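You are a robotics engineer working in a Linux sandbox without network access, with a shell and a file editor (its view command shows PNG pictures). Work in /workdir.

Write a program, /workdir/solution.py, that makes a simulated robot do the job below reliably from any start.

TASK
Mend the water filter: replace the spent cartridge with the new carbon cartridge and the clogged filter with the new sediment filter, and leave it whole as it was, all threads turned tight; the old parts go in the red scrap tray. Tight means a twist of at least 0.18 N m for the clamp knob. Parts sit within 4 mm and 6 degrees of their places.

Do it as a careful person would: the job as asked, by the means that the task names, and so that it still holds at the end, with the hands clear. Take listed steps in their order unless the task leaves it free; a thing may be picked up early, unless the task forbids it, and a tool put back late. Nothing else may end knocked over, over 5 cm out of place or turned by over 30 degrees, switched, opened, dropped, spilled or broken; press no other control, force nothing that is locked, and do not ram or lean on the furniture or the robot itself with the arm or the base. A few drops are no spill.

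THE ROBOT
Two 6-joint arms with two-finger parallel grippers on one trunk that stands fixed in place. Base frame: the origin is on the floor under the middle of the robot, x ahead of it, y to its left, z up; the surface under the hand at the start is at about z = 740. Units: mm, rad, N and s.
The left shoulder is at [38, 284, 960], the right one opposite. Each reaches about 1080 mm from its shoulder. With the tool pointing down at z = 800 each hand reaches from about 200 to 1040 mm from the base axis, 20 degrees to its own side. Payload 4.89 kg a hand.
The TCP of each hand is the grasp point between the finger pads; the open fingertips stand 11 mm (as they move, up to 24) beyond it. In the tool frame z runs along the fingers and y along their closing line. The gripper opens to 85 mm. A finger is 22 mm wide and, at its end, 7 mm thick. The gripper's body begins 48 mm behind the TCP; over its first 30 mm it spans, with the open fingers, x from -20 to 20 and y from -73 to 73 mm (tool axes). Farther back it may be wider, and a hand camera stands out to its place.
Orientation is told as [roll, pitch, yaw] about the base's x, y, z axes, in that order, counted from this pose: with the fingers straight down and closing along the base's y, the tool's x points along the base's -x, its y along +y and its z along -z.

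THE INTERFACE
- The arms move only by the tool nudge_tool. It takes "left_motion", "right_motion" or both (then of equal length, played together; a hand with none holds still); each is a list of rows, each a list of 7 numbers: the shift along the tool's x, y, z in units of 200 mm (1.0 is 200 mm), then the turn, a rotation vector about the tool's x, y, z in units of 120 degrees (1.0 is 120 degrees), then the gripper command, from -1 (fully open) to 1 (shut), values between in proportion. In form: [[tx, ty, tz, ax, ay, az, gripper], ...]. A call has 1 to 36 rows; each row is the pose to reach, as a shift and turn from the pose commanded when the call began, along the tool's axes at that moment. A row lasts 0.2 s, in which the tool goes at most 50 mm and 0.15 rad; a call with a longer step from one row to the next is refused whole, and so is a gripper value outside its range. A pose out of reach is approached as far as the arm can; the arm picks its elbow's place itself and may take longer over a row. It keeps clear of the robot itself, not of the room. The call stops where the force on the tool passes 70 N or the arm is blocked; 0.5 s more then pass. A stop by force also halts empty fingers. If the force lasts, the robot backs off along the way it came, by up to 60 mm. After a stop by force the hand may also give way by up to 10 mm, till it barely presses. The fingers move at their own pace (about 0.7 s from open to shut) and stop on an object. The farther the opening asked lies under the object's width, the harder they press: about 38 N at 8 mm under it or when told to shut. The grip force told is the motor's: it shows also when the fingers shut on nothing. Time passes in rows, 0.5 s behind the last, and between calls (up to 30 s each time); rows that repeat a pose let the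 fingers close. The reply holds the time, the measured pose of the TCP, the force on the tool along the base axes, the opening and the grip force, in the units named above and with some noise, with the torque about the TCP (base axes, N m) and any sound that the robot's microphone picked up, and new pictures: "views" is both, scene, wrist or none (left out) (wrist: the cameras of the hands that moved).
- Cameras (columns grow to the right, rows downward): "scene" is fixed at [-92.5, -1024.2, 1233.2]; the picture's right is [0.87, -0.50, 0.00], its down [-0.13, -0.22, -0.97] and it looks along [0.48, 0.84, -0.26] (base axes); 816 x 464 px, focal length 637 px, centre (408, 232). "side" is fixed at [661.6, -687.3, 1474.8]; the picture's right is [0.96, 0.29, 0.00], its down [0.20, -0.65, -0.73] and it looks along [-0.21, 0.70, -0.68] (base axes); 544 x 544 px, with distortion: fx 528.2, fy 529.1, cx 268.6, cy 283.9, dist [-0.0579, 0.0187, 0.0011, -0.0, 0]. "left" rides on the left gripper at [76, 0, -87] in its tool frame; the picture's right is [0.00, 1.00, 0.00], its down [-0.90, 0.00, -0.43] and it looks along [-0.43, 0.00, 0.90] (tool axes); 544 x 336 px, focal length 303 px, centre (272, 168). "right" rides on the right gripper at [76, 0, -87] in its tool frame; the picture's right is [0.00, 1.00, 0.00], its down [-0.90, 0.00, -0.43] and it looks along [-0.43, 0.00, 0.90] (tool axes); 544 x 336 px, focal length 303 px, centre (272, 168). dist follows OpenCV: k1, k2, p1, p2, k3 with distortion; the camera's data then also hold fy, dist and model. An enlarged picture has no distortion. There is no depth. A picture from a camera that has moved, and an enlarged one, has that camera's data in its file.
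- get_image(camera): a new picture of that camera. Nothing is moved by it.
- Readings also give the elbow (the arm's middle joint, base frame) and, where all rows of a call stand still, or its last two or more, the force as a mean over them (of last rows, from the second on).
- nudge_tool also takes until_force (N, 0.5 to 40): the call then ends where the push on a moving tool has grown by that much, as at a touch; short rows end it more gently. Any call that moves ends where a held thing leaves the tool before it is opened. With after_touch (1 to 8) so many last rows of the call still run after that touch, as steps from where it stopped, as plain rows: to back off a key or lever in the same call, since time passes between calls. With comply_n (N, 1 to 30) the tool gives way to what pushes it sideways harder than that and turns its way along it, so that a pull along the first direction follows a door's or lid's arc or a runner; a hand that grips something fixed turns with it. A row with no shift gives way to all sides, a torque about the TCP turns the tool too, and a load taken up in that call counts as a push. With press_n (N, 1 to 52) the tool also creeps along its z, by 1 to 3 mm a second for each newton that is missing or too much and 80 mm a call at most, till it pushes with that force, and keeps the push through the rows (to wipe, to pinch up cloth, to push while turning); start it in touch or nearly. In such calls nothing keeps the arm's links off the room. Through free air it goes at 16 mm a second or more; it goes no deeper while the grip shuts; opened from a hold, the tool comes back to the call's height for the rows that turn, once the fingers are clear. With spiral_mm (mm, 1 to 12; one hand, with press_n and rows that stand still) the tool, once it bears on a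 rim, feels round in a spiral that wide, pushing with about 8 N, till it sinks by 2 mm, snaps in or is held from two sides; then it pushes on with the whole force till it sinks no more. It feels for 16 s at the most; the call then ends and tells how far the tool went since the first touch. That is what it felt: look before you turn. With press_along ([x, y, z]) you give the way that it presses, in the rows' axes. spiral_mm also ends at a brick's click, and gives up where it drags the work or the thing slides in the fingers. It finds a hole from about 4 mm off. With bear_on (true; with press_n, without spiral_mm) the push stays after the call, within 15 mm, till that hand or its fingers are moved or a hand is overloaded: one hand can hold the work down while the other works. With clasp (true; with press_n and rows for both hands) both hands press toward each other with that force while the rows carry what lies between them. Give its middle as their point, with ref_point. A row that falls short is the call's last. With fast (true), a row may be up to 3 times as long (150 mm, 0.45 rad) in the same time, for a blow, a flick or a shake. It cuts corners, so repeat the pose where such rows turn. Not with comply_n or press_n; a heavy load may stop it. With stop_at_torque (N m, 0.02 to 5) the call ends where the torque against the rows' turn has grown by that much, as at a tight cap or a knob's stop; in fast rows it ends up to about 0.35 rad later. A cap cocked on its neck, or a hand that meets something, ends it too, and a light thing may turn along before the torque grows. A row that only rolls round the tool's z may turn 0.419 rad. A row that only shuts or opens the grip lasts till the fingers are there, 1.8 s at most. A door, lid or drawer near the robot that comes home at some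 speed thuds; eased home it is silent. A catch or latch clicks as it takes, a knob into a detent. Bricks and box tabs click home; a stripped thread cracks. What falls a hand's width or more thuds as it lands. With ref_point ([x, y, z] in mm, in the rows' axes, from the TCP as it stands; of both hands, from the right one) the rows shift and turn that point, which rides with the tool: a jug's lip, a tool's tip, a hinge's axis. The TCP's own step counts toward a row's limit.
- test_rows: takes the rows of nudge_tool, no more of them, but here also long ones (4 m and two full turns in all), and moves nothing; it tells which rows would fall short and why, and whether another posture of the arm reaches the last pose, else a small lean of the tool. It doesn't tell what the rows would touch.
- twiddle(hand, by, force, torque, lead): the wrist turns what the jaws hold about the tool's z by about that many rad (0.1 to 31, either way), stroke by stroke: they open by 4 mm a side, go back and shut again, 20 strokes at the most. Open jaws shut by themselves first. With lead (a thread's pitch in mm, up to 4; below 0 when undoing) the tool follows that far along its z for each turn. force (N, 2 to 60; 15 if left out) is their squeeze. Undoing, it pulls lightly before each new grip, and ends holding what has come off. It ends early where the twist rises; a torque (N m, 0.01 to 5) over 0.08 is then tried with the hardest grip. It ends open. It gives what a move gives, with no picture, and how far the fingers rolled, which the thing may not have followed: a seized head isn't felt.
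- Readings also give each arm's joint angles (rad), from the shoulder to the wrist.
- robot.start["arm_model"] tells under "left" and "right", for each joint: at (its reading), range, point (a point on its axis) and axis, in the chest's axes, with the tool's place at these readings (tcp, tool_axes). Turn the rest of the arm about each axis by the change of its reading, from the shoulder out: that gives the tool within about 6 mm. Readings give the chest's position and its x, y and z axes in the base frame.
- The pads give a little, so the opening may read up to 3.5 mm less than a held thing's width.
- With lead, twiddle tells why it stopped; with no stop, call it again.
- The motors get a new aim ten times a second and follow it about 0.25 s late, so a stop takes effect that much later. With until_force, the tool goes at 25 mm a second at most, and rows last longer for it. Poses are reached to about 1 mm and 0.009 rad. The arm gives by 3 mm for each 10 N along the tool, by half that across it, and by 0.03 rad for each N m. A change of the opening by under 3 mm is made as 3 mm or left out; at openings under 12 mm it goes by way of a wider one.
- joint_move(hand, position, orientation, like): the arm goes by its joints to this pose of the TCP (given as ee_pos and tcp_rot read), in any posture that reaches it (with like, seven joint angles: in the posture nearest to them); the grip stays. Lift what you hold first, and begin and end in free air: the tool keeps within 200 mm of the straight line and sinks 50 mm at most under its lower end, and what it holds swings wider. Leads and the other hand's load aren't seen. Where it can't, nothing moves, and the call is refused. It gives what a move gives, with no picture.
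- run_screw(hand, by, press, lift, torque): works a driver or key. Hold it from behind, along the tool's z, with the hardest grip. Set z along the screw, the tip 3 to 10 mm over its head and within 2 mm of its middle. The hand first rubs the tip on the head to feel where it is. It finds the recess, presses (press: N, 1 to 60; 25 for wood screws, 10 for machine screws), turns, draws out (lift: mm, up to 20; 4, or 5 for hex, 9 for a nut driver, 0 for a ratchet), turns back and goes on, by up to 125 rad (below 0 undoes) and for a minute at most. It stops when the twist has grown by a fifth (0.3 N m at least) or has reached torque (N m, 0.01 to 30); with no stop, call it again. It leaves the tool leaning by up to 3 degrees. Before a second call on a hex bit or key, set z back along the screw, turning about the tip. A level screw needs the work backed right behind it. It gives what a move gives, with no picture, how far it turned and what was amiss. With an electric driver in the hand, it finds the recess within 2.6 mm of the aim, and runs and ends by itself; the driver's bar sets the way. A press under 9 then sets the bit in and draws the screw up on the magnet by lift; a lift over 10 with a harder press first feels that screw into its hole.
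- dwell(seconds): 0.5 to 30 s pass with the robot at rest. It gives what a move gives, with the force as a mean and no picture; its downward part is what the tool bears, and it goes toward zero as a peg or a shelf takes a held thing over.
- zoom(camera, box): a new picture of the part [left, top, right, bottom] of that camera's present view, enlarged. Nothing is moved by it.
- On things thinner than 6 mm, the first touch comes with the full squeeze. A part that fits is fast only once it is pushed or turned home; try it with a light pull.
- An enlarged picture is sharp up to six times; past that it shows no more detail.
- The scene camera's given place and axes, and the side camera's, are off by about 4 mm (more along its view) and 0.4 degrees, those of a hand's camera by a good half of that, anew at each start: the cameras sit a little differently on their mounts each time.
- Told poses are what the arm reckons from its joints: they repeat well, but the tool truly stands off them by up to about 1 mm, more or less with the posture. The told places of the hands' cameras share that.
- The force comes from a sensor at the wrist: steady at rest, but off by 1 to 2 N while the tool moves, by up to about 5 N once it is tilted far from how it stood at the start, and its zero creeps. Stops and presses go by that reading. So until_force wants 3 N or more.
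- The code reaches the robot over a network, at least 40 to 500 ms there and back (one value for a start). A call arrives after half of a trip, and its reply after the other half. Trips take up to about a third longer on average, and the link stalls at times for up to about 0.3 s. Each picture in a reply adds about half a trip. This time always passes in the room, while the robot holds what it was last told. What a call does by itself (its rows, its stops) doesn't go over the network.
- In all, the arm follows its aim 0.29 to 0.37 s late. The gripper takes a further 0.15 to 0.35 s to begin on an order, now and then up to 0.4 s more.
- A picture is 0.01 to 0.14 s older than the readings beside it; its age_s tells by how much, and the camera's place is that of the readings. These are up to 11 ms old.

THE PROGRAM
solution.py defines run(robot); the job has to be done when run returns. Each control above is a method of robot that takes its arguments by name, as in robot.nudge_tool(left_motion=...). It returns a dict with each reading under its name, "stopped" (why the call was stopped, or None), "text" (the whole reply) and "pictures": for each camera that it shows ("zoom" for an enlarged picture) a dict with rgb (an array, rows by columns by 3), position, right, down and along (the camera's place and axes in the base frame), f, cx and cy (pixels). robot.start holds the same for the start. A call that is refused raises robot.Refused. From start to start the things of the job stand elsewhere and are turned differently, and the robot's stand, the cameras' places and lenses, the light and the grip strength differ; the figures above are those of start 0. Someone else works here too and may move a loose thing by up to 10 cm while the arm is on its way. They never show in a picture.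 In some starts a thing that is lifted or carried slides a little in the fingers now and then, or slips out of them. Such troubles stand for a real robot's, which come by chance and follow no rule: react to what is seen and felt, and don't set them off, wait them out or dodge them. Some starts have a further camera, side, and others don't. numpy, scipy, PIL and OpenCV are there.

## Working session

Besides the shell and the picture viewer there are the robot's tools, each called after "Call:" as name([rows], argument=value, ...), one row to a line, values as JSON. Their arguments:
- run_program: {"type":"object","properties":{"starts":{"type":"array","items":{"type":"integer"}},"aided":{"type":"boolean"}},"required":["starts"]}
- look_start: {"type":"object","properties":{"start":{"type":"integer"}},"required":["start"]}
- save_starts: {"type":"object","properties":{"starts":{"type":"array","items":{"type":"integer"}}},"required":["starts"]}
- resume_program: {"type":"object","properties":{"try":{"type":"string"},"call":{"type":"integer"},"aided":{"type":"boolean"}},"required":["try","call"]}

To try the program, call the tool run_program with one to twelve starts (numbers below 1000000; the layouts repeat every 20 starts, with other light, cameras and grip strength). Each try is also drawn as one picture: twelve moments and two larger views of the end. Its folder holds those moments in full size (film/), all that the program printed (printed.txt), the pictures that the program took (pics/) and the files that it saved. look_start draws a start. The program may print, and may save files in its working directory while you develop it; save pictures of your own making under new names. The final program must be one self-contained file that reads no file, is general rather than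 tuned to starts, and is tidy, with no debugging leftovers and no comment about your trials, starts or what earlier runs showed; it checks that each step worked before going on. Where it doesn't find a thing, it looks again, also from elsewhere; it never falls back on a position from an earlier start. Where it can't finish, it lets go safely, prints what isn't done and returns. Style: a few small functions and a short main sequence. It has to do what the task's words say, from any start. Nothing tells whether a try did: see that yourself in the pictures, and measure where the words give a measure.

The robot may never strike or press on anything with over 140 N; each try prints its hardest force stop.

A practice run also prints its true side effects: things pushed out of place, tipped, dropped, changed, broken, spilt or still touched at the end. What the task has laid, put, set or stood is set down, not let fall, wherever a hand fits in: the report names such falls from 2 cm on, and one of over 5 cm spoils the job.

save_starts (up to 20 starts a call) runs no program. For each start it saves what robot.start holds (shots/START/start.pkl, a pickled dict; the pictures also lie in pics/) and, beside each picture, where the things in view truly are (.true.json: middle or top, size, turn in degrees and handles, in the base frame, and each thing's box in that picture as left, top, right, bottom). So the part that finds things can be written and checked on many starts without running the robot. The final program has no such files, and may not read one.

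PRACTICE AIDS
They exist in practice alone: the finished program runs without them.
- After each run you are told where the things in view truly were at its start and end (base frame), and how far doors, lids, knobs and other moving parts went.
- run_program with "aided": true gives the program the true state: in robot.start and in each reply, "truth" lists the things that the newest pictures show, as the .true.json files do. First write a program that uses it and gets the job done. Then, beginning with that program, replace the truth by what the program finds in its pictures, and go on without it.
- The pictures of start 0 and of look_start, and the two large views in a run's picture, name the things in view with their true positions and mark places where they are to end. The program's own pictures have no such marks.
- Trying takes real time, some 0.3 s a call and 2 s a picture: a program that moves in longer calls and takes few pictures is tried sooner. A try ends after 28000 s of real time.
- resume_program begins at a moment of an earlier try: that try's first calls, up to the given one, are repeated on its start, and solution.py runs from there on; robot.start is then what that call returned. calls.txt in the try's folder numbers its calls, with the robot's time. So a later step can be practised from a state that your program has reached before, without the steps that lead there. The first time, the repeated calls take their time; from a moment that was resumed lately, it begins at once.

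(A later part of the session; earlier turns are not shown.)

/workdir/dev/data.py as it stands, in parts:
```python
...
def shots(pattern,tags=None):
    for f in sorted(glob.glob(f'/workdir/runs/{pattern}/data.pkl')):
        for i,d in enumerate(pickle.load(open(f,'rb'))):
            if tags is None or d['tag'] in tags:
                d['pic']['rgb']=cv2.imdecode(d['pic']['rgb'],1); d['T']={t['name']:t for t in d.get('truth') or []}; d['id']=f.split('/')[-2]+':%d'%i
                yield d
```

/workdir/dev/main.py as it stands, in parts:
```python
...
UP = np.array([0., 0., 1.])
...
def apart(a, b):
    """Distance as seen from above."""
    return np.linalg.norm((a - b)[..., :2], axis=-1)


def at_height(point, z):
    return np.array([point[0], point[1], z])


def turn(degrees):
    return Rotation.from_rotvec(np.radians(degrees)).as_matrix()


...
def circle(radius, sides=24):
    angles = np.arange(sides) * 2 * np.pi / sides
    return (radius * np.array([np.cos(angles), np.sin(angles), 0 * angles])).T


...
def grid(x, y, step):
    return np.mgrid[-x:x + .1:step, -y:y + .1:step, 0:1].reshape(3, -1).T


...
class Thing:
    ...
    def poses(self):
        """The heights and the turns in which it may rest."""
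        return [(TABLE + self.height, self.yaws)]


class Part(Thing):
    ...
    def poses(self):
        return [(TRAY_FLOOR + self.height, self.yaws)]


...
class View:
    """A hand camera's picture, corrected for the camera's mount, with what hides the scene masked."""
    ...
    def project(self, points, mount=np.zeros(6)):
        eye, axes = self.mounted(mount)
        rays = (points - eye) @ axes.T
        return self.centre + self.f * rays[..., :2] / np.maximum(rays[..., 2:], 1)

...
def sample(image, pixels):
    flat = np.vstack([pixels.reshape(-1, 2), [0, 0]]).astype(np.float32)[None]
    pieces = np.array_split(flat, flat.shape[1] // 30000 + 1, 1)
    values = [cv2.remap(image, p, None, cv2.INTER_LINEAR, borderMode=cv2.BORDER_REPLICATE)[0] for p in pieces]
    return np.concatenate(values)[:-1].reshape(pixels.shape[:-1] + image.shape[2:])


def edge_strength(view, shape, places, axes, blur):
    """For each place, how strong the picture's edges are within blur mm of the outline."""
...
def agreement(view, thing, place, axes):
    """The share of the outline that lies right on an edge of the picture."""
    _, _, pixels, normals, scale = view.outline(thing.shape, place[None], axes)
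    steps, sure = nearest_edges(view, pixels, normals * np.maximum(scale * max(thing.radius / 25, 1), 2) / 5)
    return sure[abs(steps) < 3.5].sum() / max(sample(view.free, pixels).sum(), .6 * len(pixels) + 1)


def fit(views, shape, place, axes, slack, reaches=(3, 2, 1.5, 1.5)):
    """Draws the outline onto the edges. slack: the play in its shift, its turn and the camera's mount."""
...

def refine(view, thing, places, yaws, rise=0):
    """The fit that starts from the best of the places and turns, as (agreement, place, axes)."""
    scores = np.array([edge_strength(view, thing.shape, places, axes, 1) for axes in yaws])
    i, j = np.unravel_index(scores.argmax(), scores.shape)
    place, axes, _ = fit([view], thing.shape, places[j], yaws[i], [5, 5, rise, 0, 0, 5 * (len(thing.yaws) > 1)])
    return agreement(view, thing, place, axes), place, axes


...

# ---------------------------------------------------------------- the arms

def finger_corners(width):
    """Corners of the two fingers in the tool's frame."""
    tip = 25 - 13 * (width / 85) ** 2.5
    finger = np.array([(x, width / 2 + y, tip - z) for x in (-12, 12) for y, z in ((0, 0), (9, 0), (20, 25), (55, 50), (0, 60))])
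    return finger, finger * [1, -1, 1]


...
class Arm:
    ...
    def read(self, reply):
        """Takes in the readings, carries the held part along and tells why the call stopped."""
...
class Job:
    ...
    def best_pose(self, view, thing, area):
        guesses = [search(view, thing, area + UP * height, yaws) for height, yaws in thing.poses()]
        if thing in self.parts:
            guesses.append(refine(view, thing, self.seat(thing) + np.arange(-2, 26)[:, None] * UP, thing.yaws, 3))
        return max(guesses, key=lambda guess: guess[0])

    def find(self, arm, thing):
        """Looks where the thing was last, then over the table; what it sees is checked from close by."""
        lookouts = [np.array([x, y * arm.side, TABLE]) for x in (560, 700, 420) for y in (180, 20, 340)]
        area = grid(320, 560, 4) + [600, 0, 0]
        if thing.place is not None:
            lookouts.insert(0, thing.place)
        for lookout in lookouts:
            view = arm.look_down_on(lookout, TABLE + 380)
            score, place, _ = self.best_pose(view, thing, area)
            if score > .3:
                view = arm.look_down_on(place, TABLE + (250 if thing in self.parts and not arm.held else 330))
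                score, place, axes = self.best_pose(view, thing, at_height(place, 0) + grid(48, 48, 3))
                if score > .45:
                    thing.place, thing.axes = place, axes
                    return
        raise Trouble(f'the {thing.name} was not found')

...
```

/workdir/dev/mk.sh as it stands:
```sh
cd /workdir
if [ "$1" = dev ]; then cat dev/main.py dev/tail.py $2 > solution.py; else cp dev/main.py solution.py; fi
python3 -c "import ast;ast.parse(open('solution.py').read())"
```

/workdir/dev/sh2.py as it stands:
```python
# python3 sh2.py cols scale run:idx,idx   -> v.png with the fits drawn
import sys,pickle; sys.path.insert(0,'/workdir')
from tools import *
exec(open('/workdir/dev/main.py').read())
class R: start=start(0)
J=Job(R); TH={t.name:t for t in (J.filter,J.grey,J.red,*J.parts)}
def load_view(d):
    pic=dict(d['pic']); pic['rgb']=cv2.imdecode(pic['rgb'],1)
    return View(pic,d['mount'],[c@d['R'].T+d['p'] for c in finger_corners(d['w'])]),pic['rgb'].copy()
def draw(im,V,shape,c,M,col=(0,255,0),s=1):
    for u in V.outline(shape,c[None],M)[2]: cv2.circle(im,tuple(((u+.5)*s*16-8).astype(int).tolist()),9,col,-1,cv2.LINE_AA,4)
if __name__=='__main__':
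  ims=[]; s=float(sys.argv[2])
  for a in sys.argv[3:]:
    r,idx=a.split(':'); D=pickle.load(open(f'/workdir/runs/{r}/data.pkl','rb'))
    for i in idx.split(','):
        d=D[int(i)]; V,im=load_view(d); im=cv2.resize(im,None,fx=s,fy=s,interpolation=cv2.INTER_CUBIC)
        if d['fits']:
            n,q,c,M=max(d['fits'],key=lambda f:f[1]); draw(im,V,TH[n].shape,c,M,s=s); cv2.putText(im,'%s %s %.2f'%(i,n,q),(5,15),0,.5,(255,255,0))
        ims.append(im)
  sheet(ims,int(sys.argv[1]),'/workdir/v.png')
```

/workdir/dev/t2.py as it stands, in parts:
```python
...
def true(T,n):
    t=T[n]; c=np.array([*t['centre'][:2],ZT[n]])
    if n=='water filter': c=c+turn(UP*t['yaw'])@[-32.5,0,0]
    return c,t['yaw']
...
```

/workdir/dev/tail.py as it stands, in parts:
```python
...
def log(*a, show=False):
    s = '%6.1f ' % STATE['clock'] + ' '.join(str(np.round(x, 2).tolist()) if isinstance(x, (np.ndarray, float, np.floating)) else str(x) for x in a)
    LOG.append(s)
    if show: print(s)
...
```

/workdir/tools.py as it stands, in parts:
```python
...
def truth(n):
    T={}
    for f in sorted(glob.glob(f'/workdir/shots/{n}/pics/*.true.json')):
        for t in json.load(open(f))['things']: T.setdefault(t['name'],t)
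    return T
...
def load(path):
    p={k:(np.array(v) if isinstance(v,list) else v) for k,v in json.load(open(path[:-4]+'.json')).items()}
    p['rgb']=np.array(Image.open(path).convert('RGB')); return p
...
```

View /workdir/v.png

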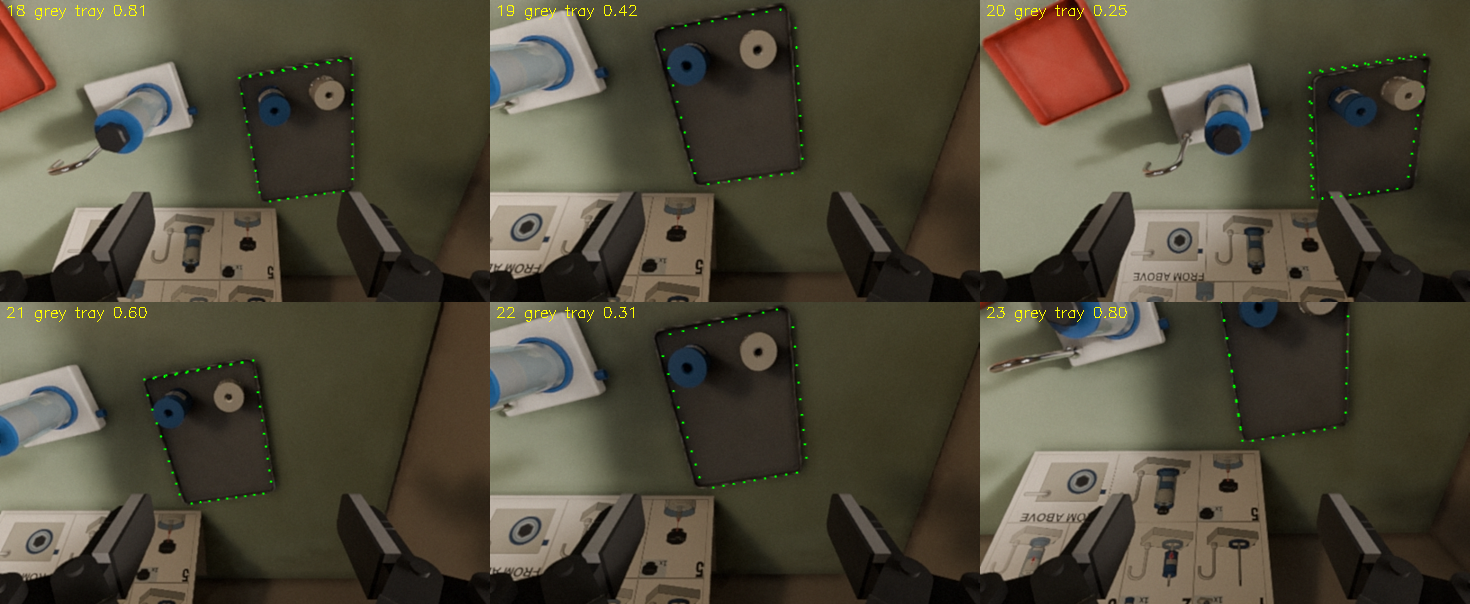

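```bash
cd /workdir/dev; cat > t10.py <<'E'
from sh2 import *
D=pickle.load(open('/workdir/runs/014_start0/data.pkl','rb'))
T=J.grey
for i in (19,22,20):
    V,im=load_view(D[i])
    ax=turn(UP*100)
    P=np.array([[622,y,754.] for y in range(272,297,3)])
    tint=np.log(V.rgb)@np.float32(T.tint).T
    inner,outer=(V.project(P[:,None]+circle(T.radius*k,12)) for k in (.8,1.8))
    lead=sample(tint,inner)-np.median(sample(tint,outer),1,keepdims=True)
    print(i,'share',(np.clip(lead,0,1).min(2)*sample(V.free,inner)).mean(1).round(2), np.median(lead,1)[4].round(2))
    print('  es2',edge_strength(V,T.shape,P,ax,2).round(2),'es1',edge_strength(V,T.shape,P,ax,1).round(2))
    print('  agr',np.round([agreement(V,T,p,ax) for p in P],2))
E
python3 t10.py; cat t7.py | head -40
```

```text
19 share [0.87 0.88 0.9  0.9  0.88 0.89 0.81 0.81 0.89] [3.59 0.98]
  es2 [0.32 0.34 0.38 0.47 0.44 0.37 0.48 0.5  0.45] es1 [0.32 0.33 0.38 0.45 0.43 0.43 0.48 0.45 0.38]
  agr [0.39 0.5  0.42 0.64 0.81 0.5  0.31 0.25 0.22]
22 share [0.89 0.87 0.88 0.88 0.9  0.89 0.85 0.79 0.86] [3.67 1.09]
  es2 [0.32 0.36 0.39 0.44 0.42 0.36 0.49 0.53 0.47] es1 [0.32 0.34 0.38 0.42 0.41 0.41 0.48 0.47 0.41]
  agr [0.44 0.42 0.39 0.72 0.81 0.53 0.28 0.25 0.22]
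20 share [0.88 0.92 0.91 0.92 0.92 0.92 0.9  0.84 0.83] [3.67 1.8 ]
  es2 [0.27 0.26 0.25 0.24 0.29 0.3  0.23 0.19 0.22] es1 [0.25 0.25 0.24 0.25 0.32 0.27 0.21 0.17 0.19]
  agr [0.45 0.35 0.32 0.57 0.73 0.7  0.38 0.28 0.29]
exec(open('t3.py').read().split("if __name__=='__main__':\n  res=default")[0])
from scipy.optimize import minimize
R=defaultdict(list)
for d in shots('011_*'): R[d['id'].split(':')[0]].append(d)
S=[]
for run,D in R.items():
    m,c=mounts[run]; F=D[2]['T']['water filter']
    for d in D:
        f=d['T'].get('water filter')
        if f and d['tag'] in('cal','pre clamp knob','pre clogged filter','pre clear housing','lift','across','lower','released') and d['p'][2]>950 and d['R'][2,2]<-.99 and np.linalg.norm(d['p'][:2]-c[:2])<100 and f['centre']==F['centre'] and f['yaw']==F['yaw']:
            S.append((View(d['pic'],m,hid(d['p'],d['R'],d['w'])),c-[0,0,116],turn(UP*F['yaw']),d))
print(len(S))
def resid(V,shape,c,M):
    _,P,uv,n,sc=V.outline(shape,c[None],M); st,w=nearest_edges(V,uv,n*sc*3/12); return P,st*3/12,w
def opt(name,f,x0):
    def cost(x):
        sh=f(*x); return -np.mean([(lambda P,g,w:(w*np.exp(-(g/.7)**2)).mean())(*resid(V,sh,c,M)) for V,c,M,_ in S[::3]])
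    r=minimize(cost,x0,method='Nelder-Mead',options=dict(xatol=.05,fatol=1e-3,initial_simplex=np.r_[[x0],x0+np.eye(len(x0))*1.])); print(name,r.x.round(2),round(r.fun,2)); return r.x
if __name__=='__main__':
  opt('ring',lambda r,lo,hi:prism(polygon(r),lo,hi),[35.5,-12,0])
  opt('inner',lambda r,z:prism(polygon(r),z-.01,z),[30.5,0])
  opt('base',lambda x,y,o,lo,hi:prism(rectangle(x,y)+[o,0,0],lo,hi),[75,55,20,-42,-14])
  for V,c,M,d in S[2::23]:
    im=cv2.resize(d['pic']['rgb'],None,fx=2,fy=2,interpolation=cv2.INTER_CUBIC); draw(im,V,TH['water filter'].shape,c,M,s=2); ims.append(im[:460,250:850])
  sheet(ims[:6],3,'../v.png')
```

```bash
cd /workdir/dev; cat t9.py; cat data.py; ls ../runs; nproc
```

```text
import sys; sys.argv=['x']
exec(open('sh2.py').read().split("if __name__")[0])
from data import shots
from scipy.optimize import minimize
mounts=pickle.load(open('mounts.pkl','rb'))
S={'red scrap tray':[],'grey tray':[]}
for d in shots('011_*',['survey','lift','across','cal']):
    V=View(d['pic'],mounts[d['id'].split(':')[0]][0],[c@d['R'].T+d['p'] for c in finger_corners(d['w'])])
    for n in S:
        t=d['T'].get(n)
        if t and d['R'][2,2]<-.99:
            c=np.array([*t['centre'][:2],t['foot_top_z'][1]]); M=turn(UP*t['yaw'])
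            if sample(V.free,V.project(c+rectangle(*np.array(t['size'][:2])/2)@M.T)).sum()>=3 and apart(c,d['p'])<200: S[n].append((V,c,M))
def shape(x,y,lo,hi,k):
    s=prism(rectangle(x,y),lo,hi); s[0,:,:2]*=(1-k/100*(s[0,:,2]-hi)/(lo-hi))[:,None]; return s
for n,x0 in(('red scrap tray',[83,73,-30,0,0]),('grey tray',[93,128,-14,0,0])):
  for fix in(1,0):
    def cost(x):
        sh=shape(*x[:4],x[4]*(1-fix)); r=[]
        for V,c,M in S[n][:30]:
            _,P,uv,nr,sc=V.outline(sh,c[None],M); st,w=nearest_edges(V,uv,nr*sc*4/12); r.append((w*np.exp(-(st/3/1.)**2)).mean())
        return -np.mean(r)
    r=minimize(cost,x0,method='Nelder-Mead',options=dict(xatol=.05,fatol=1e-3,initial_simplex=np.r_[[x0],x0+np.eye(5)*1.5])); sh=shape(*r.x[:4],r.x[4]*(1-fix))
    th=Thing('a',0,0,0,sh,turns(4)); res=[refine(V,th,c+grid(8,8,2),[M]) for V,c,M in S[n]]
    print(n,len(S[n]),r.x.round(1),round(r.fun,2),np.percentile([q[0] for q in res],[0,10,50]).round(2),np.percentile([apart(q[1],s[1]) for q,s in zip(res,S[n])],[50,90,100]).round(1))
import sys,pickle,glob; sys.path.insert(0,'/workdir')
from tools import *
def shots(pattern,tags=None):
    for f in sorted(glob.glob(f'/workdir/runs/{pattern}/data.pkl')):
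        for i,d in enumerate(pickle.load(open(f,'rb'))):
            if tags is None or d['tag'] in tags:
                d['pic']['rgb']=cv2.imdecode(d['pic']['rgb'],1); d['T']={t['name']:t for t in d.get('truth') or []}; d['id']=f.split('/')[-2]+':%d'%i
                yield d
002_start0
003_start0
004_start0
005_start0
006_start0
007_start0
008_start1
008_start2
008_start3
008_start4
009_start0
010_start1
010_start10
010_start4
010_start5
010_start6
010_start7
010_start8
010_start9
011_start11
011_start12
011_start13
011_start14
011_start15
011_start16
011_start17
011_start18
011_start19
011_start25
012_start0
013_start0
014_start0
2
```

```bash
cd /workdir; python3 - <<'E'
s=open('dev/main.py').read()
a=s.index("def refine("); b=s.index("# ---------------------------------------------------------------- the arms")
s=s[:a]+'''def refine(view, thing, places, yaws, rise=0, weights=None):
    """The best of the fits that start from the likeliest places and turns, as (agreement, place, axes)."""
    weights = np.ones(len(places)) if weights is None else weights
    scores, fits = np.array([edge_strength(view, thing.shape, places, axes, 1.5) for axes in yaws]) * weights, []
    for _ in range(min(len(places), 5)):
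        i, j = np.unravel_index(scores.argmax(), scores.shape)
        place, axes, _ = fit([view], thing.shape, places[j], yaws[i], [5, 5, rise, 0, 0, 5 * (len(thing.yaws) > 1)])
        fits.append((agreement(view, thing, place, axes) * weights[j], place, axes))
        scores[:, np.linalg.norm(places - places[j], axis=1) < 4.5] = -1
    return max(fits, key=lambda guess: guess[0])


def search(view, thing, places, yaws):
    """The best pose among the places that have the thing's tint, as (agreement, place, axes)."""
    places = places[sample(view.free, view.project(places)) > 0]
    if not len(places):
        return 0, None, None
    tint = np.log(view.rgb) @ np.float32(thing.tint).T
    inner, outer = (view.project(places[:, None] + circle(thing.radius * k, 12)) for k in (.8, 1.8))
    lead = sample(tint, inner) - np.median(sample(tint, outer), 1, keepdims=True)
    share = (np.clip(lead, 0, 1).min(2) * sample(view.free, inner)).mean(1)
    best = np.argsort(-share)[:1200]
    return refine(view, thing, places[best], yaws, weights=np.minimum(2 * share[best], 1))


'''+s[b:]
open('dev/main.py','w').write(s)
E
cd dev; cat > t11.py <<'E'
# benchmark search on old datasets
import sys; sys.argv=['x']+sys.argv[1:]
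exec(open('sh2.py').read().split("if __name__")[0])
from data import shots
from collections import defaultdict
mounts=pickle.load(open('mounts.pkl','rb'))
N={'red scrap tray':J.red,'grey tray':J.grey,'water filter':J.filter,'carbon cartridge':J.carbon,'sediment filter':J.sediment}
res=defaultdict(list)
area=grid(320,560,4)+[600,0,0]
for d in shots('011_*',['survey']):
    V=View(d['pic'],mounts[d['id'].split(':')[0]][0],[c@d['R'].T+d['p'] for c in finger_corners(d['w'])])
    for n,th in N.items():
        t=d['T'].get(n); q,p,ax=search(V,th,area+UP*th.poses()[0][0],th.yaws)
        e=-1;vis=0
        if t:
            c=np.array(t['centre'],float)
            if n=='water filter': c=c+turn(UP*t['yaw'])@[-32.5,0,0]
            c[2]=th.poses()[0][0]; e=apart(c,p); vis=sample(V.free,V.project(c+circle(th.radius))).mean()
        res[n].append((q,e,vis))
for n,r in res.items():
    r=np.array(r); v=r[:,2]>.8; good=(r[:,1]<6)&(r[:,1]>=0)
    print(n,'visible',v.sum(),'good',(good&v).sum(),'q good',np.percentile(r[good&v,0],[0,10,50]).round(2) if (good&v).any() else '','bad vis',r[v&~good].round(2).tolist(),'q false',np.sort(r[~v&((r[:,1]<0)|(r[:,1]>20)),0])[-3:].round(2))
E
time python3 t11.py
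```

```text
red scrap tray visible 9 good 8 q good [0.67 0.68 0.73] bad vis [[0.68, 13.24, 1.0]] q false [0.69 0.7  0.75]
grey tray visible 9 good 7 q good [0.61 0.64 0.74] bad vis [[0.63, 10.86, 1.0], [0.72, 6.23, 1.0]] q false [0.74 0.75 0.82]
water filter visible 18 good 18 q good [0.53 0.59 0.64] bad vis [] q false [0.3]
carbon cartridge visible 14 good 14 q good [0.69 0.7  0.78] bad vis [] q false [0.53 0.54 0.55]
sediment filter visible 11 good 11 q good [0.62 0.73 0.81] bad vis [] q false [0.45 0.49 0.6 ]
real	1m29.707s
user	2m49.379s
sys	0m5.084s
```

```bash
cd /workdir/dev; python3 - <<'E'
s=open('t11.py').read()
s=s.replace("        res[n].append((q,e,vis))","""        res[n].append((q,e,vis))
        if (vis>.8 and e>6) or (q>.5 and (e<0 or e>20) and n in('carbon cartridge','sediment filter')) or (q>.7 and (e<0 or e>20)):
            im=d['pic']['rgb'].copy(); draw(im,V,th.shape,p,ax); cv2.putText(im,'%s %s %.2f e%.0f'%(d['id'],n,q,e),(5,15),0,.5,(255,255,0)); ims.append(im)""").replace("res=defaultdict(list)","res=defaultdict(list); ims=[]")
s+="\nsheet(ims[:15],3,'../v.png',.9)\n"
open('t11.py','w').write(s)
E
python3 t11.py >/dev/null
```

```text
(no output)
```

View /workdir/v.png

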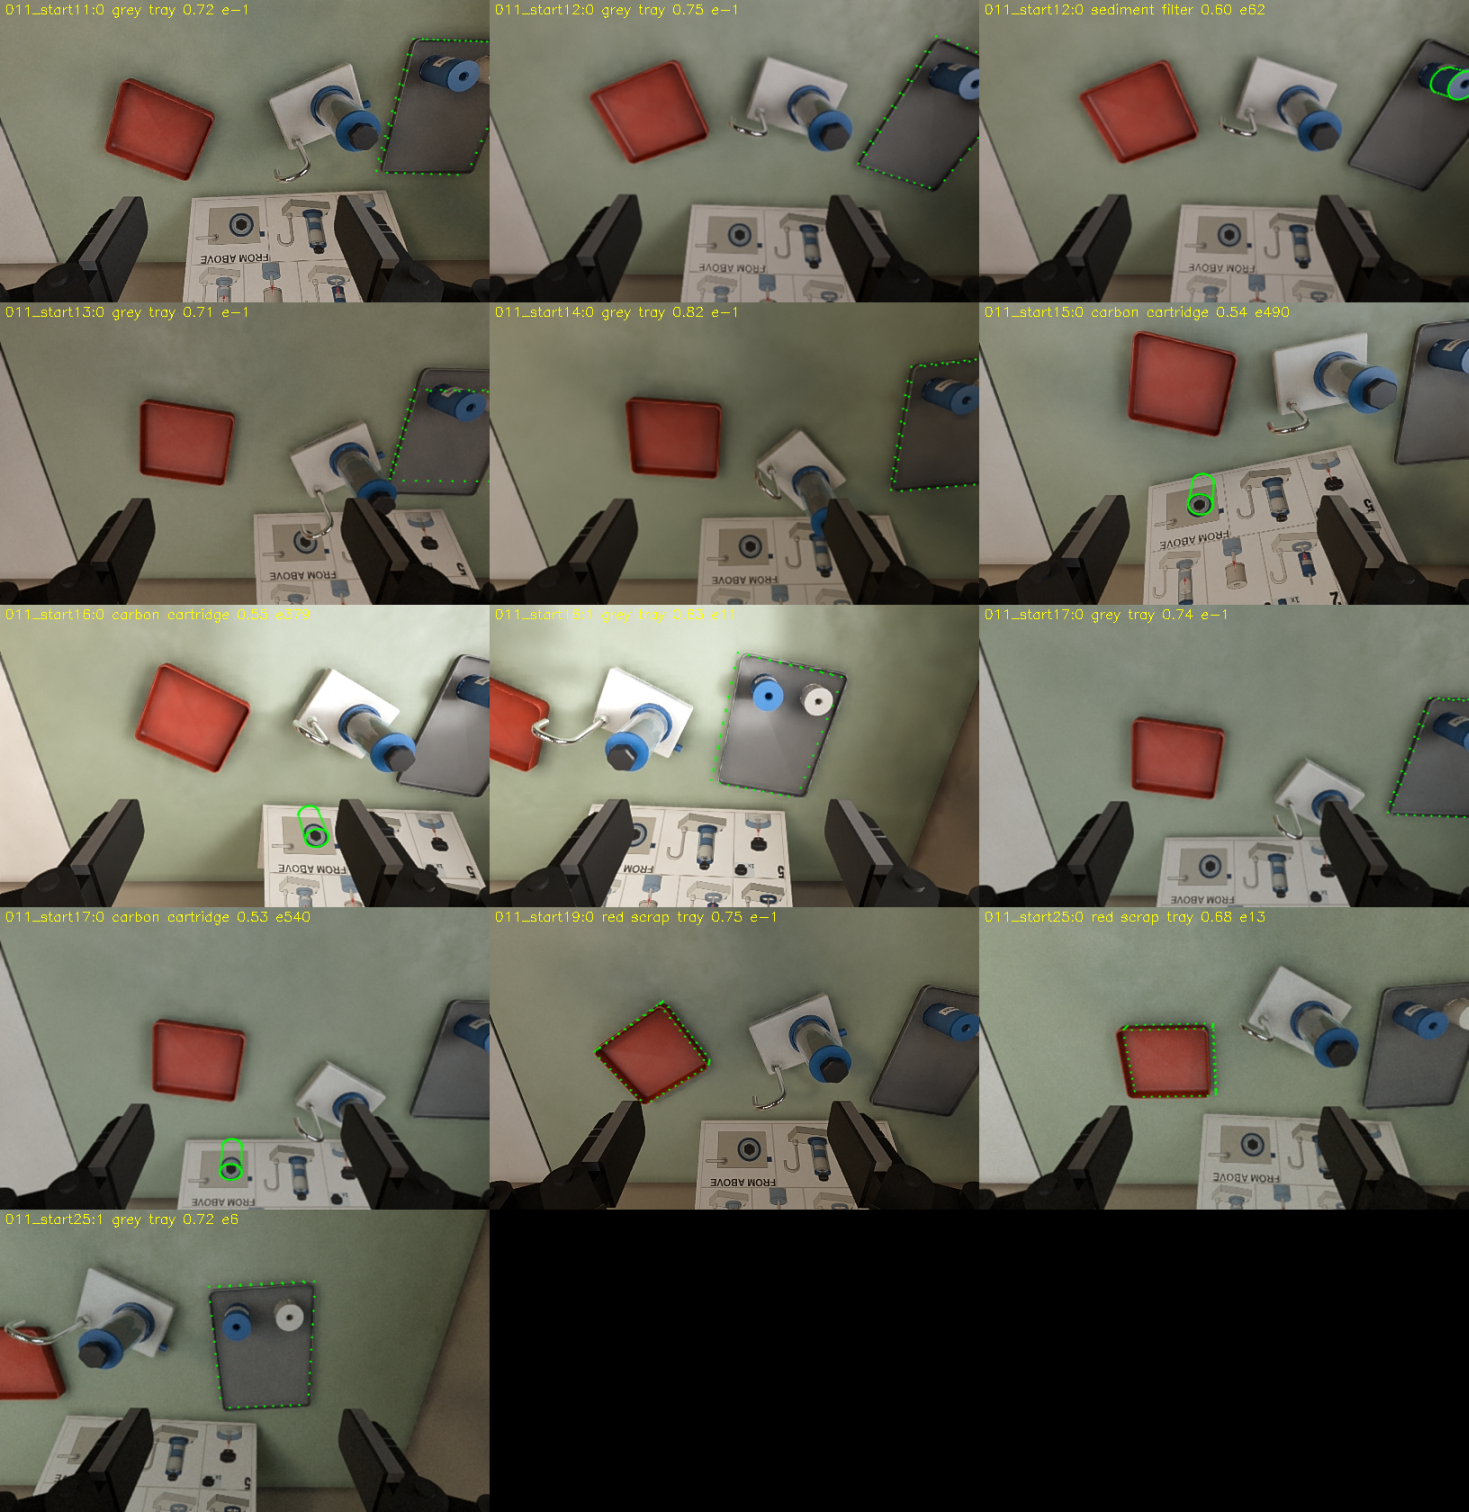

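```bash
cd /workdir; python3 - <<'E'
s=open('dev/main.py').read()
s=s.replace("""                score, place, axes = self.best_pose(view, thing, at_height(place, 0) + grid(48, 48, 3))
                if score > .45:
                    thing.place, thing.axes = place, axes
                    return
""","""                score, near, axes = self.best_pose(view, thing, at_height(place, 0) + grid(30, 30, 3))
                if score > .45 and apart(near, place) < 20:
                    thing.place, thing.axes = near, axes
                    return
""")
open('dev/main.py','w').write(s)
E
sh dev/mk.sh dev
```

```text
(no output)
```

Call:
run_program(starts=[0], aided=true)

```text
start 0: the program ran to its end; ended at 806 s after 300 calls; force stops 0; side effects: none; picture: runs/015_start0/film.png
truly, at the start (base frame, mm): water filter middle [560.0, -8.0, 827.0], turned -76.0 degrees; carbon cartridge middle [549.0, 224.0, 781.0], turned -80.0 degrees; sediment filter middle [533.0, 313.0, 765.0], turned -80.0 degrees; clear housing middle [553.0, 24.0, 834.0], turned -76.0 degrees; clamp knob middle [553.0, 24.0, 909.0], turned -76.0 degrees; spent cartridge middle [553.0, 24.0, 807.0], turned -76.0 degrees; clogged filter middle [553.0, 24.0, 866.0], turned -76.0 degrees; filter scrap top [490.0, -242.0, 744.0], turned -68.0 degrees; red scrap tray middle [490.0, -242.0, 755.0], turned -68.0 degrees; grey tray middle [620.0, 283.0, 747.0], turned -80.0 degrees
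truly, at the end (base frame, mm): water filter middle [560.0, -8.0, 827.0], turned -77.0 degrees; carbon cartridge middle [553.0, 23.0, 807.0], turned -140.0 degrees; sediment filter middle [552.0, 24.0, 866.0], turned -80.0 degrees; clear housing middle [553.0, 24.0, 834.0], turned -76.0 degrees; clamp knob middle [552.0, 24.0, 909.0], turned -102.0 degrees; spent cartridge middle [475.0, -208.0, 781.0], turned -136.0 degrees; clogged filter middle [502.0, -275.0, 765.0], turned -124.0 degrees; filter scrap top [490.0, -242.0, 744.0], turned -68.0 degrees; red scrap tray middle [490.0, -242.0, 755.0], turned -68.0 degrees
done
```

```bash
cd /workdir; cut -c1-150 runs/015_start0/log.txt | sed 's/ax \[0.0, 0.0, 1.0\] //; s/ tilt 0//' | tail -n +14
```

```text
  56.7   #18 grey tray q 0.75 [620.38, 281.88, 754.0] err [0.4, -1.1, 0.0]
  59.3   #19 grey tray q 0.75 [618.4, 282.34, 754.0] err [-1.6, -0.7, 0.0]
  59.3 found grey tray [618.4, 282.34, 754.0] [0.0, 0.0, 1.0]
  62.6   #20 carbon cartridge q 0.58 [549.23, 224.3, 819.0] err [0.2, 0.3, 0.5]
  62.6   #20 carbon cartridge q 0.34 [552.9, 24.22, 858.27] err [3.9, -199.8, 39.8]
  64.5   #21 carbon cartridge q 0.69 [549.89, 223.99, 819.0] err [0.9, -0.0, 0.5]
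  64.5   #21 carbon cartridge q 0.4 [552.14, 25.4, 862.43] err [3.1, -198.6, 43.9]
  64.5 found carbon cartridge [549.89, 223.99, 819.0] [0.0, 0.0, 1.0]
  67.6   #22 sediment filter q 0.86 [534.7, 313.85, 786.0] err [1.7, 0.8, 0.0]
  67.6   #22 sediment filter q 0.34 [551.85, 24.96, 886.09] err [18.8, -288.0, 100.1]
  69.8   #23 sediment filter q 0.74 [533.94, 313.73, 786.0] err [0.9, 0.7, 0.0]
  69.8   #23 sediment filter q 0.0 [552.91, 23.7, 885.0] err [19.9, -289.3, 99.0]
  69.8 found sediment filter [533.94, 313.73, 786.0] [0.0, 0.0, 1.0]
  69.8   pose [552.91, 23.7, 925.0] heading -0.0 room 42.87
  72.6   #24 clamp knob q 0.81 [552.57, 23.26, 921.0] err [-0.4, -0.7, 0.5]
  72.6   pose [552.57, 23.26, 925.0] heading -18.51 room 51.55
  83.2   #25 clamp knob q 0.86 [552.88, 23.51, 921.0] err [-0.1, -0.5, 0.5]
  85.0 took clamp knob [552.6, 23.4, 925.2] w 31.2 F [0.9, 0.2, 0.2]
 291.3    stop left it has come off its thread and is still held [552.2, 24.0, 938.8] [0.1, 0.0, -0.6]
 298.5   #26 grey tray q 0.8 [622.29, 283.83, 754.0] err [2.3, 0.8, 0.0]
 298.5   pose [696.35, 299.52, 776.8] heading -17.71 room 28.05
 301.7   #27 slide clamp knob top over tcp -3.56 z 868.84 err [-0.5, -0.1, 2.3] tilt 1
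 308.6    stop left stopped in row 1 (left hand): the force on the tool changed by as much [696.3, 299.2, 772.4] [0.6, 0.1, 1.2]
 314.5   #28 clamp knob q 0.63 [697.66, 300.11, 764.71] ax [-0.0, 0.0, 1.0] err [1.7, 0.1, -1.8]
 314.5 BROUGHT clamp knob [697.66, 300.11, 764.71]
 314.5   pose [552.9, 24.11, 878.0] heading -12.0 room 36.11
 319.9   #29 housing q 0.76 [552.84, 23.45, 898.0] err [-0.2, -0.6, 0.0]
 319.9   pose [552.84, 23.45, 878.0] heading -12.0 room 36.09
 329.0   #30 housing q 0.83 [552.88, 23.36, 898.0] err [-0.1, -0.6, 0.0]
 330.8 took housing [552.4, 23.8, 877.9] w 58.1 F [0.5, 0.3, 0.1]
 343.8   #31 grey tray q 0.57 [622.62, 285.28, 754.0] err [2.6, 2.3, 0.0]
 343.8   pose [628.4, 256.15, 851.9] heading -17.71 room 36.38
 346.9   #32 slide housing top over tcp 19.89 z 967.19 err [0.6, -0.3, 0.2]
 353.7    stop left stopped in row 1 (left hand): the force on the tool changed by as much [627.8, 256.1, 851.9] [0.4, -0.3, 0.4]
 359.5   #33 housing q 0.64 [628.27, 256.13, 872.22] ax [0.0, -0.0, 1.0] err [0.3, 0.1, 0.2]
 359.5 BROUGHT housing [628.27, 256.13, 872.22]
 364.2   pose [552.91, 23.7, 875.0] heading -0.0 room 25.22
 368.9   #34 clogged filter q 0.69 [551.99, 23.78, 887.0] err [-1.0, -0.2, 0.0]
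 368.9   pose [551.99, 23.78, 875.0] heading -0.0 room 26.13
 374.0   #35 clogged filter q 0.7 [552.66, 23.86, 887.0] err [-0.3, -0.1, 0.0]
 375.8 took clogged filter [551.7, 23.6, 875.1] w 44.5 F [0.0, -0.3, -0.2]
 384.4   #36 red tray q 0.64 [488.16, -241.46, 770.0] err [-1.8, 0.5, 0.0]
 384.4   pose [501.61, -274.54, 774.1] heading -48.0 room 21.65
 388.3   #37 slide clogged filter top over tcp 12.54 z 882.44 err [-0.3, -0.1, 0.4]
 395.1    stop right stopped in row 1 (right hand): the force on the tool changed by as muc [501.8, -274.3, 773.8] [0.0, -0.3, 1.0]
 401.0   #38 clogged filter q 0.79 [500.86, -274.18, 788.69] ax [-0.0, 0.0, 1.0] err [-1.1, 0.8, 2.7]
 401.0 BROUGHT clogged filter [500.86, -274.18, 788.69]
 401.0   pose [552.91, 23.7, 821.0] heading 12.0 room 25.29
 406.9   #39 spent cartridge q 0.65 [552.93, 24.07, 845.0] err [-0.1, 0.1, 0.5]
 406.9   pose [552.93, 24.07, 821.0] heading 12.0 room 25.53
 416.0   #40 spent cartridge q 0.3 [553.6, 24.0, 845.0] err [0.6, 0.0, 0.5]
 418.0 took spent cartridge [552.4, 24.7, 821.5] w 45.6 F [0.4, -2.1, 0.4]
 431.0   #41 red tray q 0.8 [488.6, -241.48, 770.0] err [-1.4, 0.5, 0.0]
 431.0   pose [474.5, -208.01, 795.5] heading -48.04 room 24.93
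 435.1   #42 slide spent cartridge top over tcp 24.37 z 915.07 err [0.3, 0.6, 1.6]
 441.8    stop right stopped in row 1 (right hand): the force on the tool changed by as muc [474.8, -208.2, 795.3] [0.3, -1.1, 1.7]
 447.8   #43 spent cartridge q 0.8 [473.98, -207.76, 820.07] err [-1.0, 0.2, 1.6]
 447.8 BROUGHT spent cartridge [473.98, -207.76, 820.07]
 452.7   pose [549.89, 223.99, 795.0] heading 42.0 room 21.45
 456.5   #44 carbon cartridge q 0.84 [548.59, 223.43, 819.0] err [-0.4, -0.6, 0.5]
 456.5   pose [548.59, 223.43, 795.0] heading 42.0 room 22.17
 465.9   #45 carbon cartridge q 0.9 [548.62, 223.5, 819.0] err [-0.4, -0.5, 0.5]
 467.7 took carbon cartridge [548.8, 222.3, 794.4] w 46.0 F [-0.4, -0.2, 1.2]
 474.1   #46 water filter q 0.89 [553.06, 23.05, 782.0] err [0.9, -0.5, 0.0]
 474.1   pose [552.45, 23.07, 820.39] heading -17.89 room 39.58
 477.4   #47 slide carbon cartridge top over tcp 24.64 z 1014.84 err [-0.7, 0.5, 0.3]
 491.9    stop left stopped in row 2 (left hand): the force on the tool changed by as much [552.3, 23.1, 820.3] [-0.6, -1.0, 0.7]
 491.9 on carbon cartridge [-0.24, 0.06, -0.06] F [-0.6, -1.0, 0.7]
 497.7   #48 carbon cartridge q 0.72 [554.04, 22.61, 843.96] ax [-0.0, 0.0, 1.0] err [1.0, -0.4, -0.5]
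 497.7 BROUGHT carbon cartridge [0.97, -0.44, -1.04]
 497.7   pose [533.94, 313.73, 774.0] heading -12.0 room 6.2
 503.2   #49 sediment filter q 0.64 [533.75, 311.99, 786.0] err [0.8, -1.0, 0.0]
 503.2   pose [533.75, 311.99, 774.0] heading -12.0 room 6.54
 512.3   #50 sediment filter q 0.66 [533.29, 312.73, 786.0] err [0.3, -0.3, 0.0]
 514.1 took sediment filter [533.9, 312.1, 773.6] w 45.6 F [0.5, 0.3, 1.2]
 520.7   #51 water filter q 0.86 [553.26, 23.14, 782.0] err [1.1, -0.4, 0.0]
 520.7   pose [553.37, 23.09, 874.6] heading -12.17 room 36.13
 523.4   #52 slide sediment filter top over tcp 11.95 z 981.75 err [1.3, -0.9, -0.2]
 534.2    stop left stopped in row 1 (left hand): the force on the tool changed by as much [552.9, 23.6, 874.6] [0.7, -0.2, 0.9]
 534.2 on sediment filter [-0.48, 0.55, -0.45] F [0.7, -0.2, 0.9]
 540.2   #53 sediment filter q 0.82 [551.25, 24.18, 889.61] ax [-0.0, 0.0, 1.0] err [-0.8, 0.2, 2.6]
 540.2 BROUGHT sediment filter [-2.01, 1.04, 2.61]
 540.2   pose [628.22, 256.15, 852.22] heading -17.61 room 73.83
 545.5   #54 housing q 0.71 [628.46, 256.14, 872.22] ax [0.0, -0.0, 1.0] err [0.5, 0.1, 0.2]
 545.5   pose [628.4, 256.16, 852.22] heading -17.61 room 73.75
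 554.7   #55 housing q 0.75 [628.29, 256.15, 872.22] ax [0.0, -0.0, 1.0] err [0.3, 0.2, 0.2]
 556.5 took housing [629.3, 256.0, 852.6] w 58.1 F [0.5, 0.1, 1.2]
 562.3   #56 water filter q 0.6 [553.55, 23.24, 782.0] err [1.4, -0.3, 0.0]
 562.3   pose [554.45, 23.11, 878.39] heading -12.12 room 35.52
 564.8   #57 slide housing top over tcp 18.91 z 1067.31 err [0.7, -0.4, -0.7]
 579.2    stop left stopped in row 2 (left hand): the force on the tool changed by as much [554.8, 23.0, 878.6] [0.0, 0.4, 1.0]
 579.2 on housing [0.35, -0.15, -0.49] F [0.0, 0.4, 1.0]
 585.0   #58 housing q 0.76 [553.73, 23.76, 897.82] ax [-0.0, -0.0, 1.0] err [0.7, -0.2, -0.2]
 585.0 BROUGHT housing [0.18, 0.52, -0.18]
 585.0   pose [697.64, 300.12, 768.64] heading -19.22 room 23.44
 590.9   #59 clamp knob q 0.64 [697.76, 299.41, 764.71] ax [-0.0, 0.0, 1.0] err [1.8, -0.6, -1.8]
 590.9   pose [697.75, 299.43, 768.64] heading -20.11 room 22.93
 599.0   #60 clamp knob q 0.64 [698.25, 299.36, 764.71] ax [-0.0, 0.0, 1.0] err [2.3, -0.6, -1.8]
 600.9 took clamp knob [698.2, 298.9, 768.6] w 30.8 F [0.6, 0.3, 0.9]
 607.5   #61 water filter q 0.55 [553.53, 23.41, 782.0] err [1.4, -0.1, 0.0]
 607.5   pose [554.1, 23.22, 932.89] heading -18.0 room 54.2
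 610.1   #62 slide clamp knob top over tcp -3.34 z 963.86 err [1.1, -0.5, -1.6]
 616.9    stop left stopped in row 1 (left hand): the force on the tool changed by as much [554.2, 22.8, 930.1] [1.0, -0.2, 1.9]
 616.9 on clamp knob [0.11, -0.42, 5.76] F [1.0, -0.2, 1.9]
 790.6    stop left the twist at the wrist rose to the torque asked for [552.6, 23.3, 924.7] [0.4, -0.1, 0.5]
 795.2 tight 0.33 [552.5, 23.3, 924.6]
 801.4   #63 clamp knob q 0.65 [553.2, 23.25, 919.92] ax [-0.0, -0.0, 1.0] err [1.2, -0.7, -0.6]
 801.4 BROUGHT clamp knob [-0.32, -0.16, -1.08]
 806.2 cpu 11.64 pics 64
```

View /workdir/runs/015_start0/film.png

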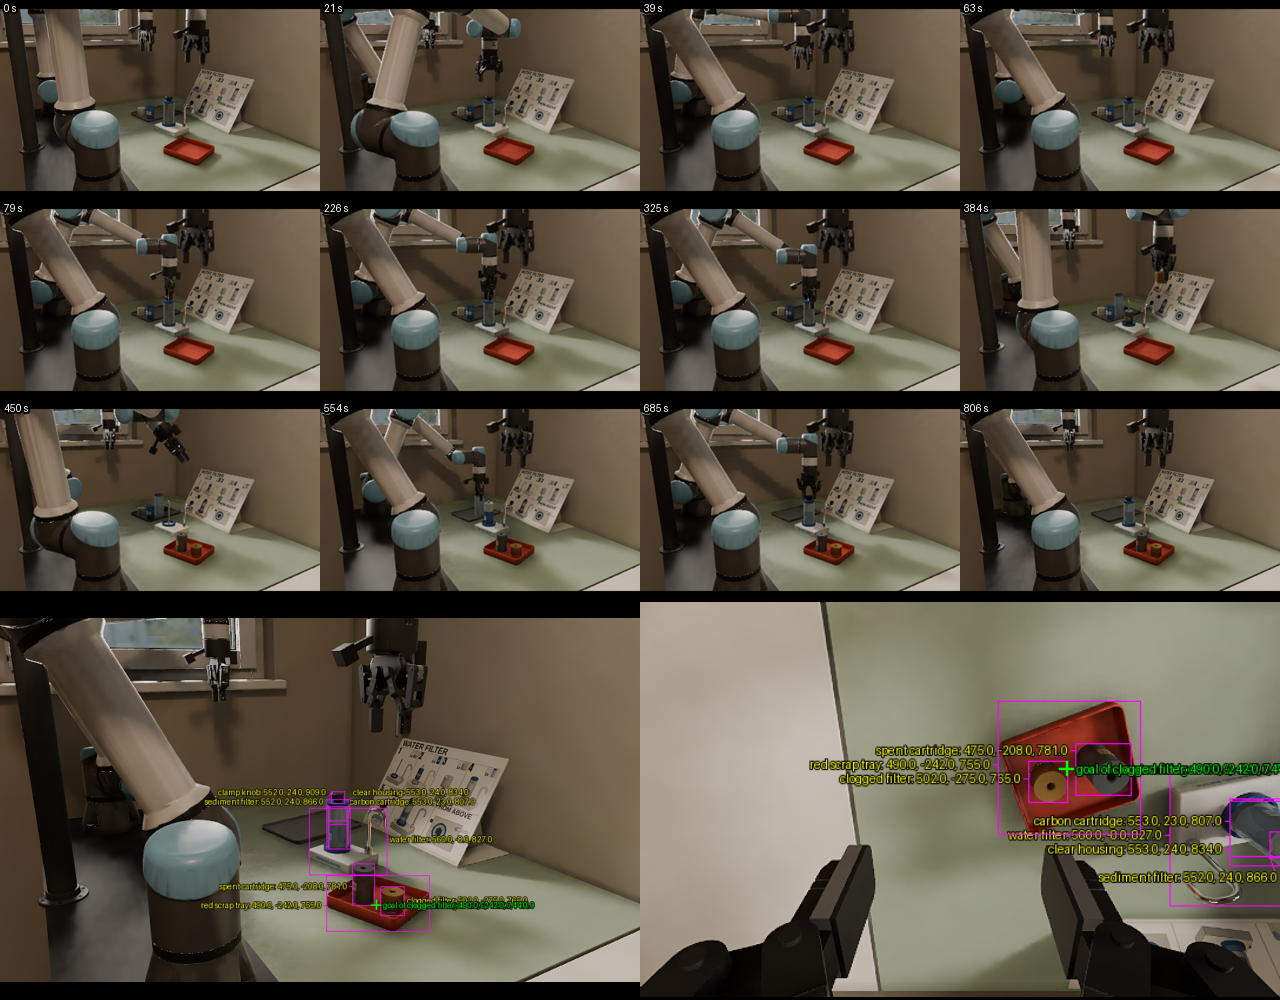

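```bash
cd /workdir
python3 - <<'E'
from tools import *
f=sorted(glob.glob('shots/0/pics/*.true.json'))
for g in f[:2]:
    j=json.load(open(g)); print(g,[k for k in j]); 
    for t in j['things']: print('  ',t)
for n in range(20):
    T=truth(n); print(n,[ (T[k]['yaw'] if k in T else None) for k in ('water filter','grey tray','carbon cartridge','sediment filter','spent cartridge','clear housing','red scrap tray')])
E
```

```text
shots/0/pics/000_left.true.json ['time_s', 'things']
   {'name': 'water filter', 'centre': [560.0, -8.0, 827.0], 'size': [199.0, 110.0, 174.0], 'yaw': -76.0, 'tilt': 0, 'foot_top_z': [740.0, 914.0], 'box': [38, 58, 203, 177]}
   {'name': 'carbon cartridge', 'centre': [549.0, 224.0, 781.0], 'size': [46.0, 46.0, 75.0], 'yaw': -80.0, 'tilt': 0, 'foot_top_z': [744.0, 819.0], 'box': [267, 83, 300, 125]}
   {'name': 'sediment filter', 'centre': [533.0, 313.0, 765.0], 'size': [46.0, 46.0, 42.0], 'yaw': -80.0, 'tilt': 0, 'foot_top_z': [744.0, 786.0], 'box': [323, 72, 359, 108]}
   {'name': 'clear housing', 'centre': [553.0, 24.0, 834.0], 'size': [58.0, 58.0, 128.0], 'yaw': -76.0, 'tilt': 0, 'foot_top_z': [770.0, 898.0], 'box': [87, 85, 170, 152]}
   {'name': 'clamp knob', 'centre': [553.0, 24.0, 909.0], 'size': [36.0, 31.0, 23.0], 'yaw': -76.0, 'tilt': 0, 'foot_top_z': [898.0, 921.0], 'box': [87, 116, 125, 150]}
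   {'name': 'spent cartridge', 'centre': [553.0, 24.0, 807.0], 'size': [46.0, 46.0, 75.0], 'yaw': -76.0, 'tilt': 0, 'foot_top_z': [770.0, 845.0], 'box': [124, 88, 167, 125]}
   {'name': 'clogged filter', 'centre': [553.0, 24.0, 866.0], 'size': [46.0, 46.0, 42.0], 'yaw': -76.0, 'tilt': 0, 'foot_top_z': [845.0, 887.0], 'box': [117, 99, 149, 131]}
   {'name': 'filter scrap', 'top': [490.0, -242.0, 744.0], 'size': [164.0, 144.0], 'yaw': -68.0}
   {'name': 'red scrap tray', 'centre': [490.0, -242.0, 755.0], 'size': [170.0, 150.0, 30.0], 'yaw': -68.0, 'tilt': 0, 'foot_top_z': [740.0, 770.0], 'box': [0, 5, 52, 110]}
   {'name': 'grey tray', 'centre': [620.0, 283.0, 747.0], 'size': [190.0, 260.0, 14.0], 'yaw': -80.0, 'tilt': 0, 'foot_top_z': [740.0, 754.0], 'box': [246, 50, 375, 212]}
shots/0/pics/000_right.true.json ['time_s', 'things']
   {'name': 'water filter', 'centre': [560.0, -8.0, 827.0], 'size': [199.0, 110.0, 174.0], 'yaw': -76.0, 'tilt': 0, 'foot_top_z': [740.0, 914.0], 'box': [369, 63, 480, 190]}
   {'name': 'carbon cartridge', 'centre': [549.0, 224.0, 781.0], 'size': [46.0, 46.0, 75.0], 'yaw': -80.0, 'tilt': 0, 'foot_top_z': [744.0, 819.0]}
   {'name': 'sediment filter', 'centre': [533.0, 313.0, 765.0], 'size': [46.0, 46.0, 42.0], 'yaw': -80.0, 'tilt': 0, 'foot_top_z': [744.0, 786.0]}
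   {'name': 'clear housing', 'centre': [553.0, 24.0, 834.0], 'size': [58.0, 58.0, 128.0], 'yaw': -76.0, 'tilt': 0, 'foot_top_z': [770.0, 898.0], 'box': [425, 92, 528, 165]}
   {'name': 'clamp knob', 'centre': [553.0, 24.0, 909.0], 'size': [36.0, 31.0, 23.0], 'yaw': -76.0, 'tilt': 0, 'foot_top_z': [898.0, 921.0], 'box': [489, 128, 531, 164]}
   {'name': 'spent cartridge', 'centre': [553.0, 24.0, 807.0], 'size': [46.0, 46.0, 75.0], 'yaw': -76.0, 'tilt': 0, 'foot_top_z': [770.0, 845.0], 'box': [426, 95, 480, 137]}
   {'name': 'clogged filter', 'centre': [553.0, 24.0, 866.0], 'size': [46.0, 46.0, 42.0], 'yaw': -76.0, 'tilt': 0, 'foot_top_z': [845.0, 887.0], 'box': [453, 109, 496, 147]}
   {'name': 'filter scrap', 'top': [490.0, -242.0, 744.0], 'size': [164.0, 144.0], 'yaw': -68.0}
   {'name': 'red scrap tray', 'centre': [490.0, -242.0, 755.0], 'size': [170.0, 150.0, 30.0], 'yaw': -68.0, 'tilt': 0, 'foot_top_z': [740.0, 770.0], 'box': [187, 0, 334, 133]}
   {'name': 'grey tray', 'centre': [620.0, 283.0, 747.0], 'size': [190.0, 260.0, 14.0], 'yaw': -80.0, 'tilt': 0, 'foot_top_z': [740.0, 754.0], 'box': [510, 77, 544, 221]}
0 [-76.0, -80.0, -80.0, -80.0, -76.0, -76.0, -68.0]
1 [-134.0, -115.0, -115.0, -115.0, -134.0, -134.0, -57.0]
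2 [-93.0, -93.0, -93.0, -93.0, -93.0, -93.0, -111.0]
3 [-79.0, -101.0, -101.0, -101.0, -79.0, -79.0, -75.0]
4 [-60.0, -85.0, -85.0, -85.0, -60.0, -60.0, -80.0]
5 [-117.0, -86.0, -86.0, -86.0, -117.0, -117.0, -89.0]
6 [-119.0, -78.0, -78.0, -78.0, -119.0, -119.0, -55.0]
7 [-68.0, -99.0, -99.0, -99.0, -68.0, -68.0, -96.0]
8 [-67.0, -101.0, -101.0, -101.0, -67.0, -67.0, -54.0]
9 [-100.0, -79.0, -79.0, -79.0, -100.0, -100.0, -101.0]
10 [-128.0, -101.0, -101.0, -101.0, -128.0, -128.0, -90.0]
11 [-66.0, -90.0, -90.0, -90.0, -66.0, -66.0, -115.0]
12 [-107.0, -109.0, -109.0, -109.0, -107.0, -107.0, -69.0]
13 [-62.0, -91.0, -91.0, -91.0, -62.0, -62.0, None]
14 [-136.0, -84.0, -84.0, -84.0, -136.0, -136.0, -94.0]
15 [-79.0, -83.0, -83.0, -83.0, -79.0, -79.0, -102.0]
16 [-119.0, -101.0, -101.0, -101.0, -119.0, -119.0, -117.0]
17 [-120.0, None, -92.0, -92.0, -120.0, -120.0, -99.0]
18 [-22.0, None, -93.0, -93.0, -22.0, -22.0, -98.0]
19 [-66.0, -100.0, -100.0, -100.0, -66.0, -66.0, -57.0]
```

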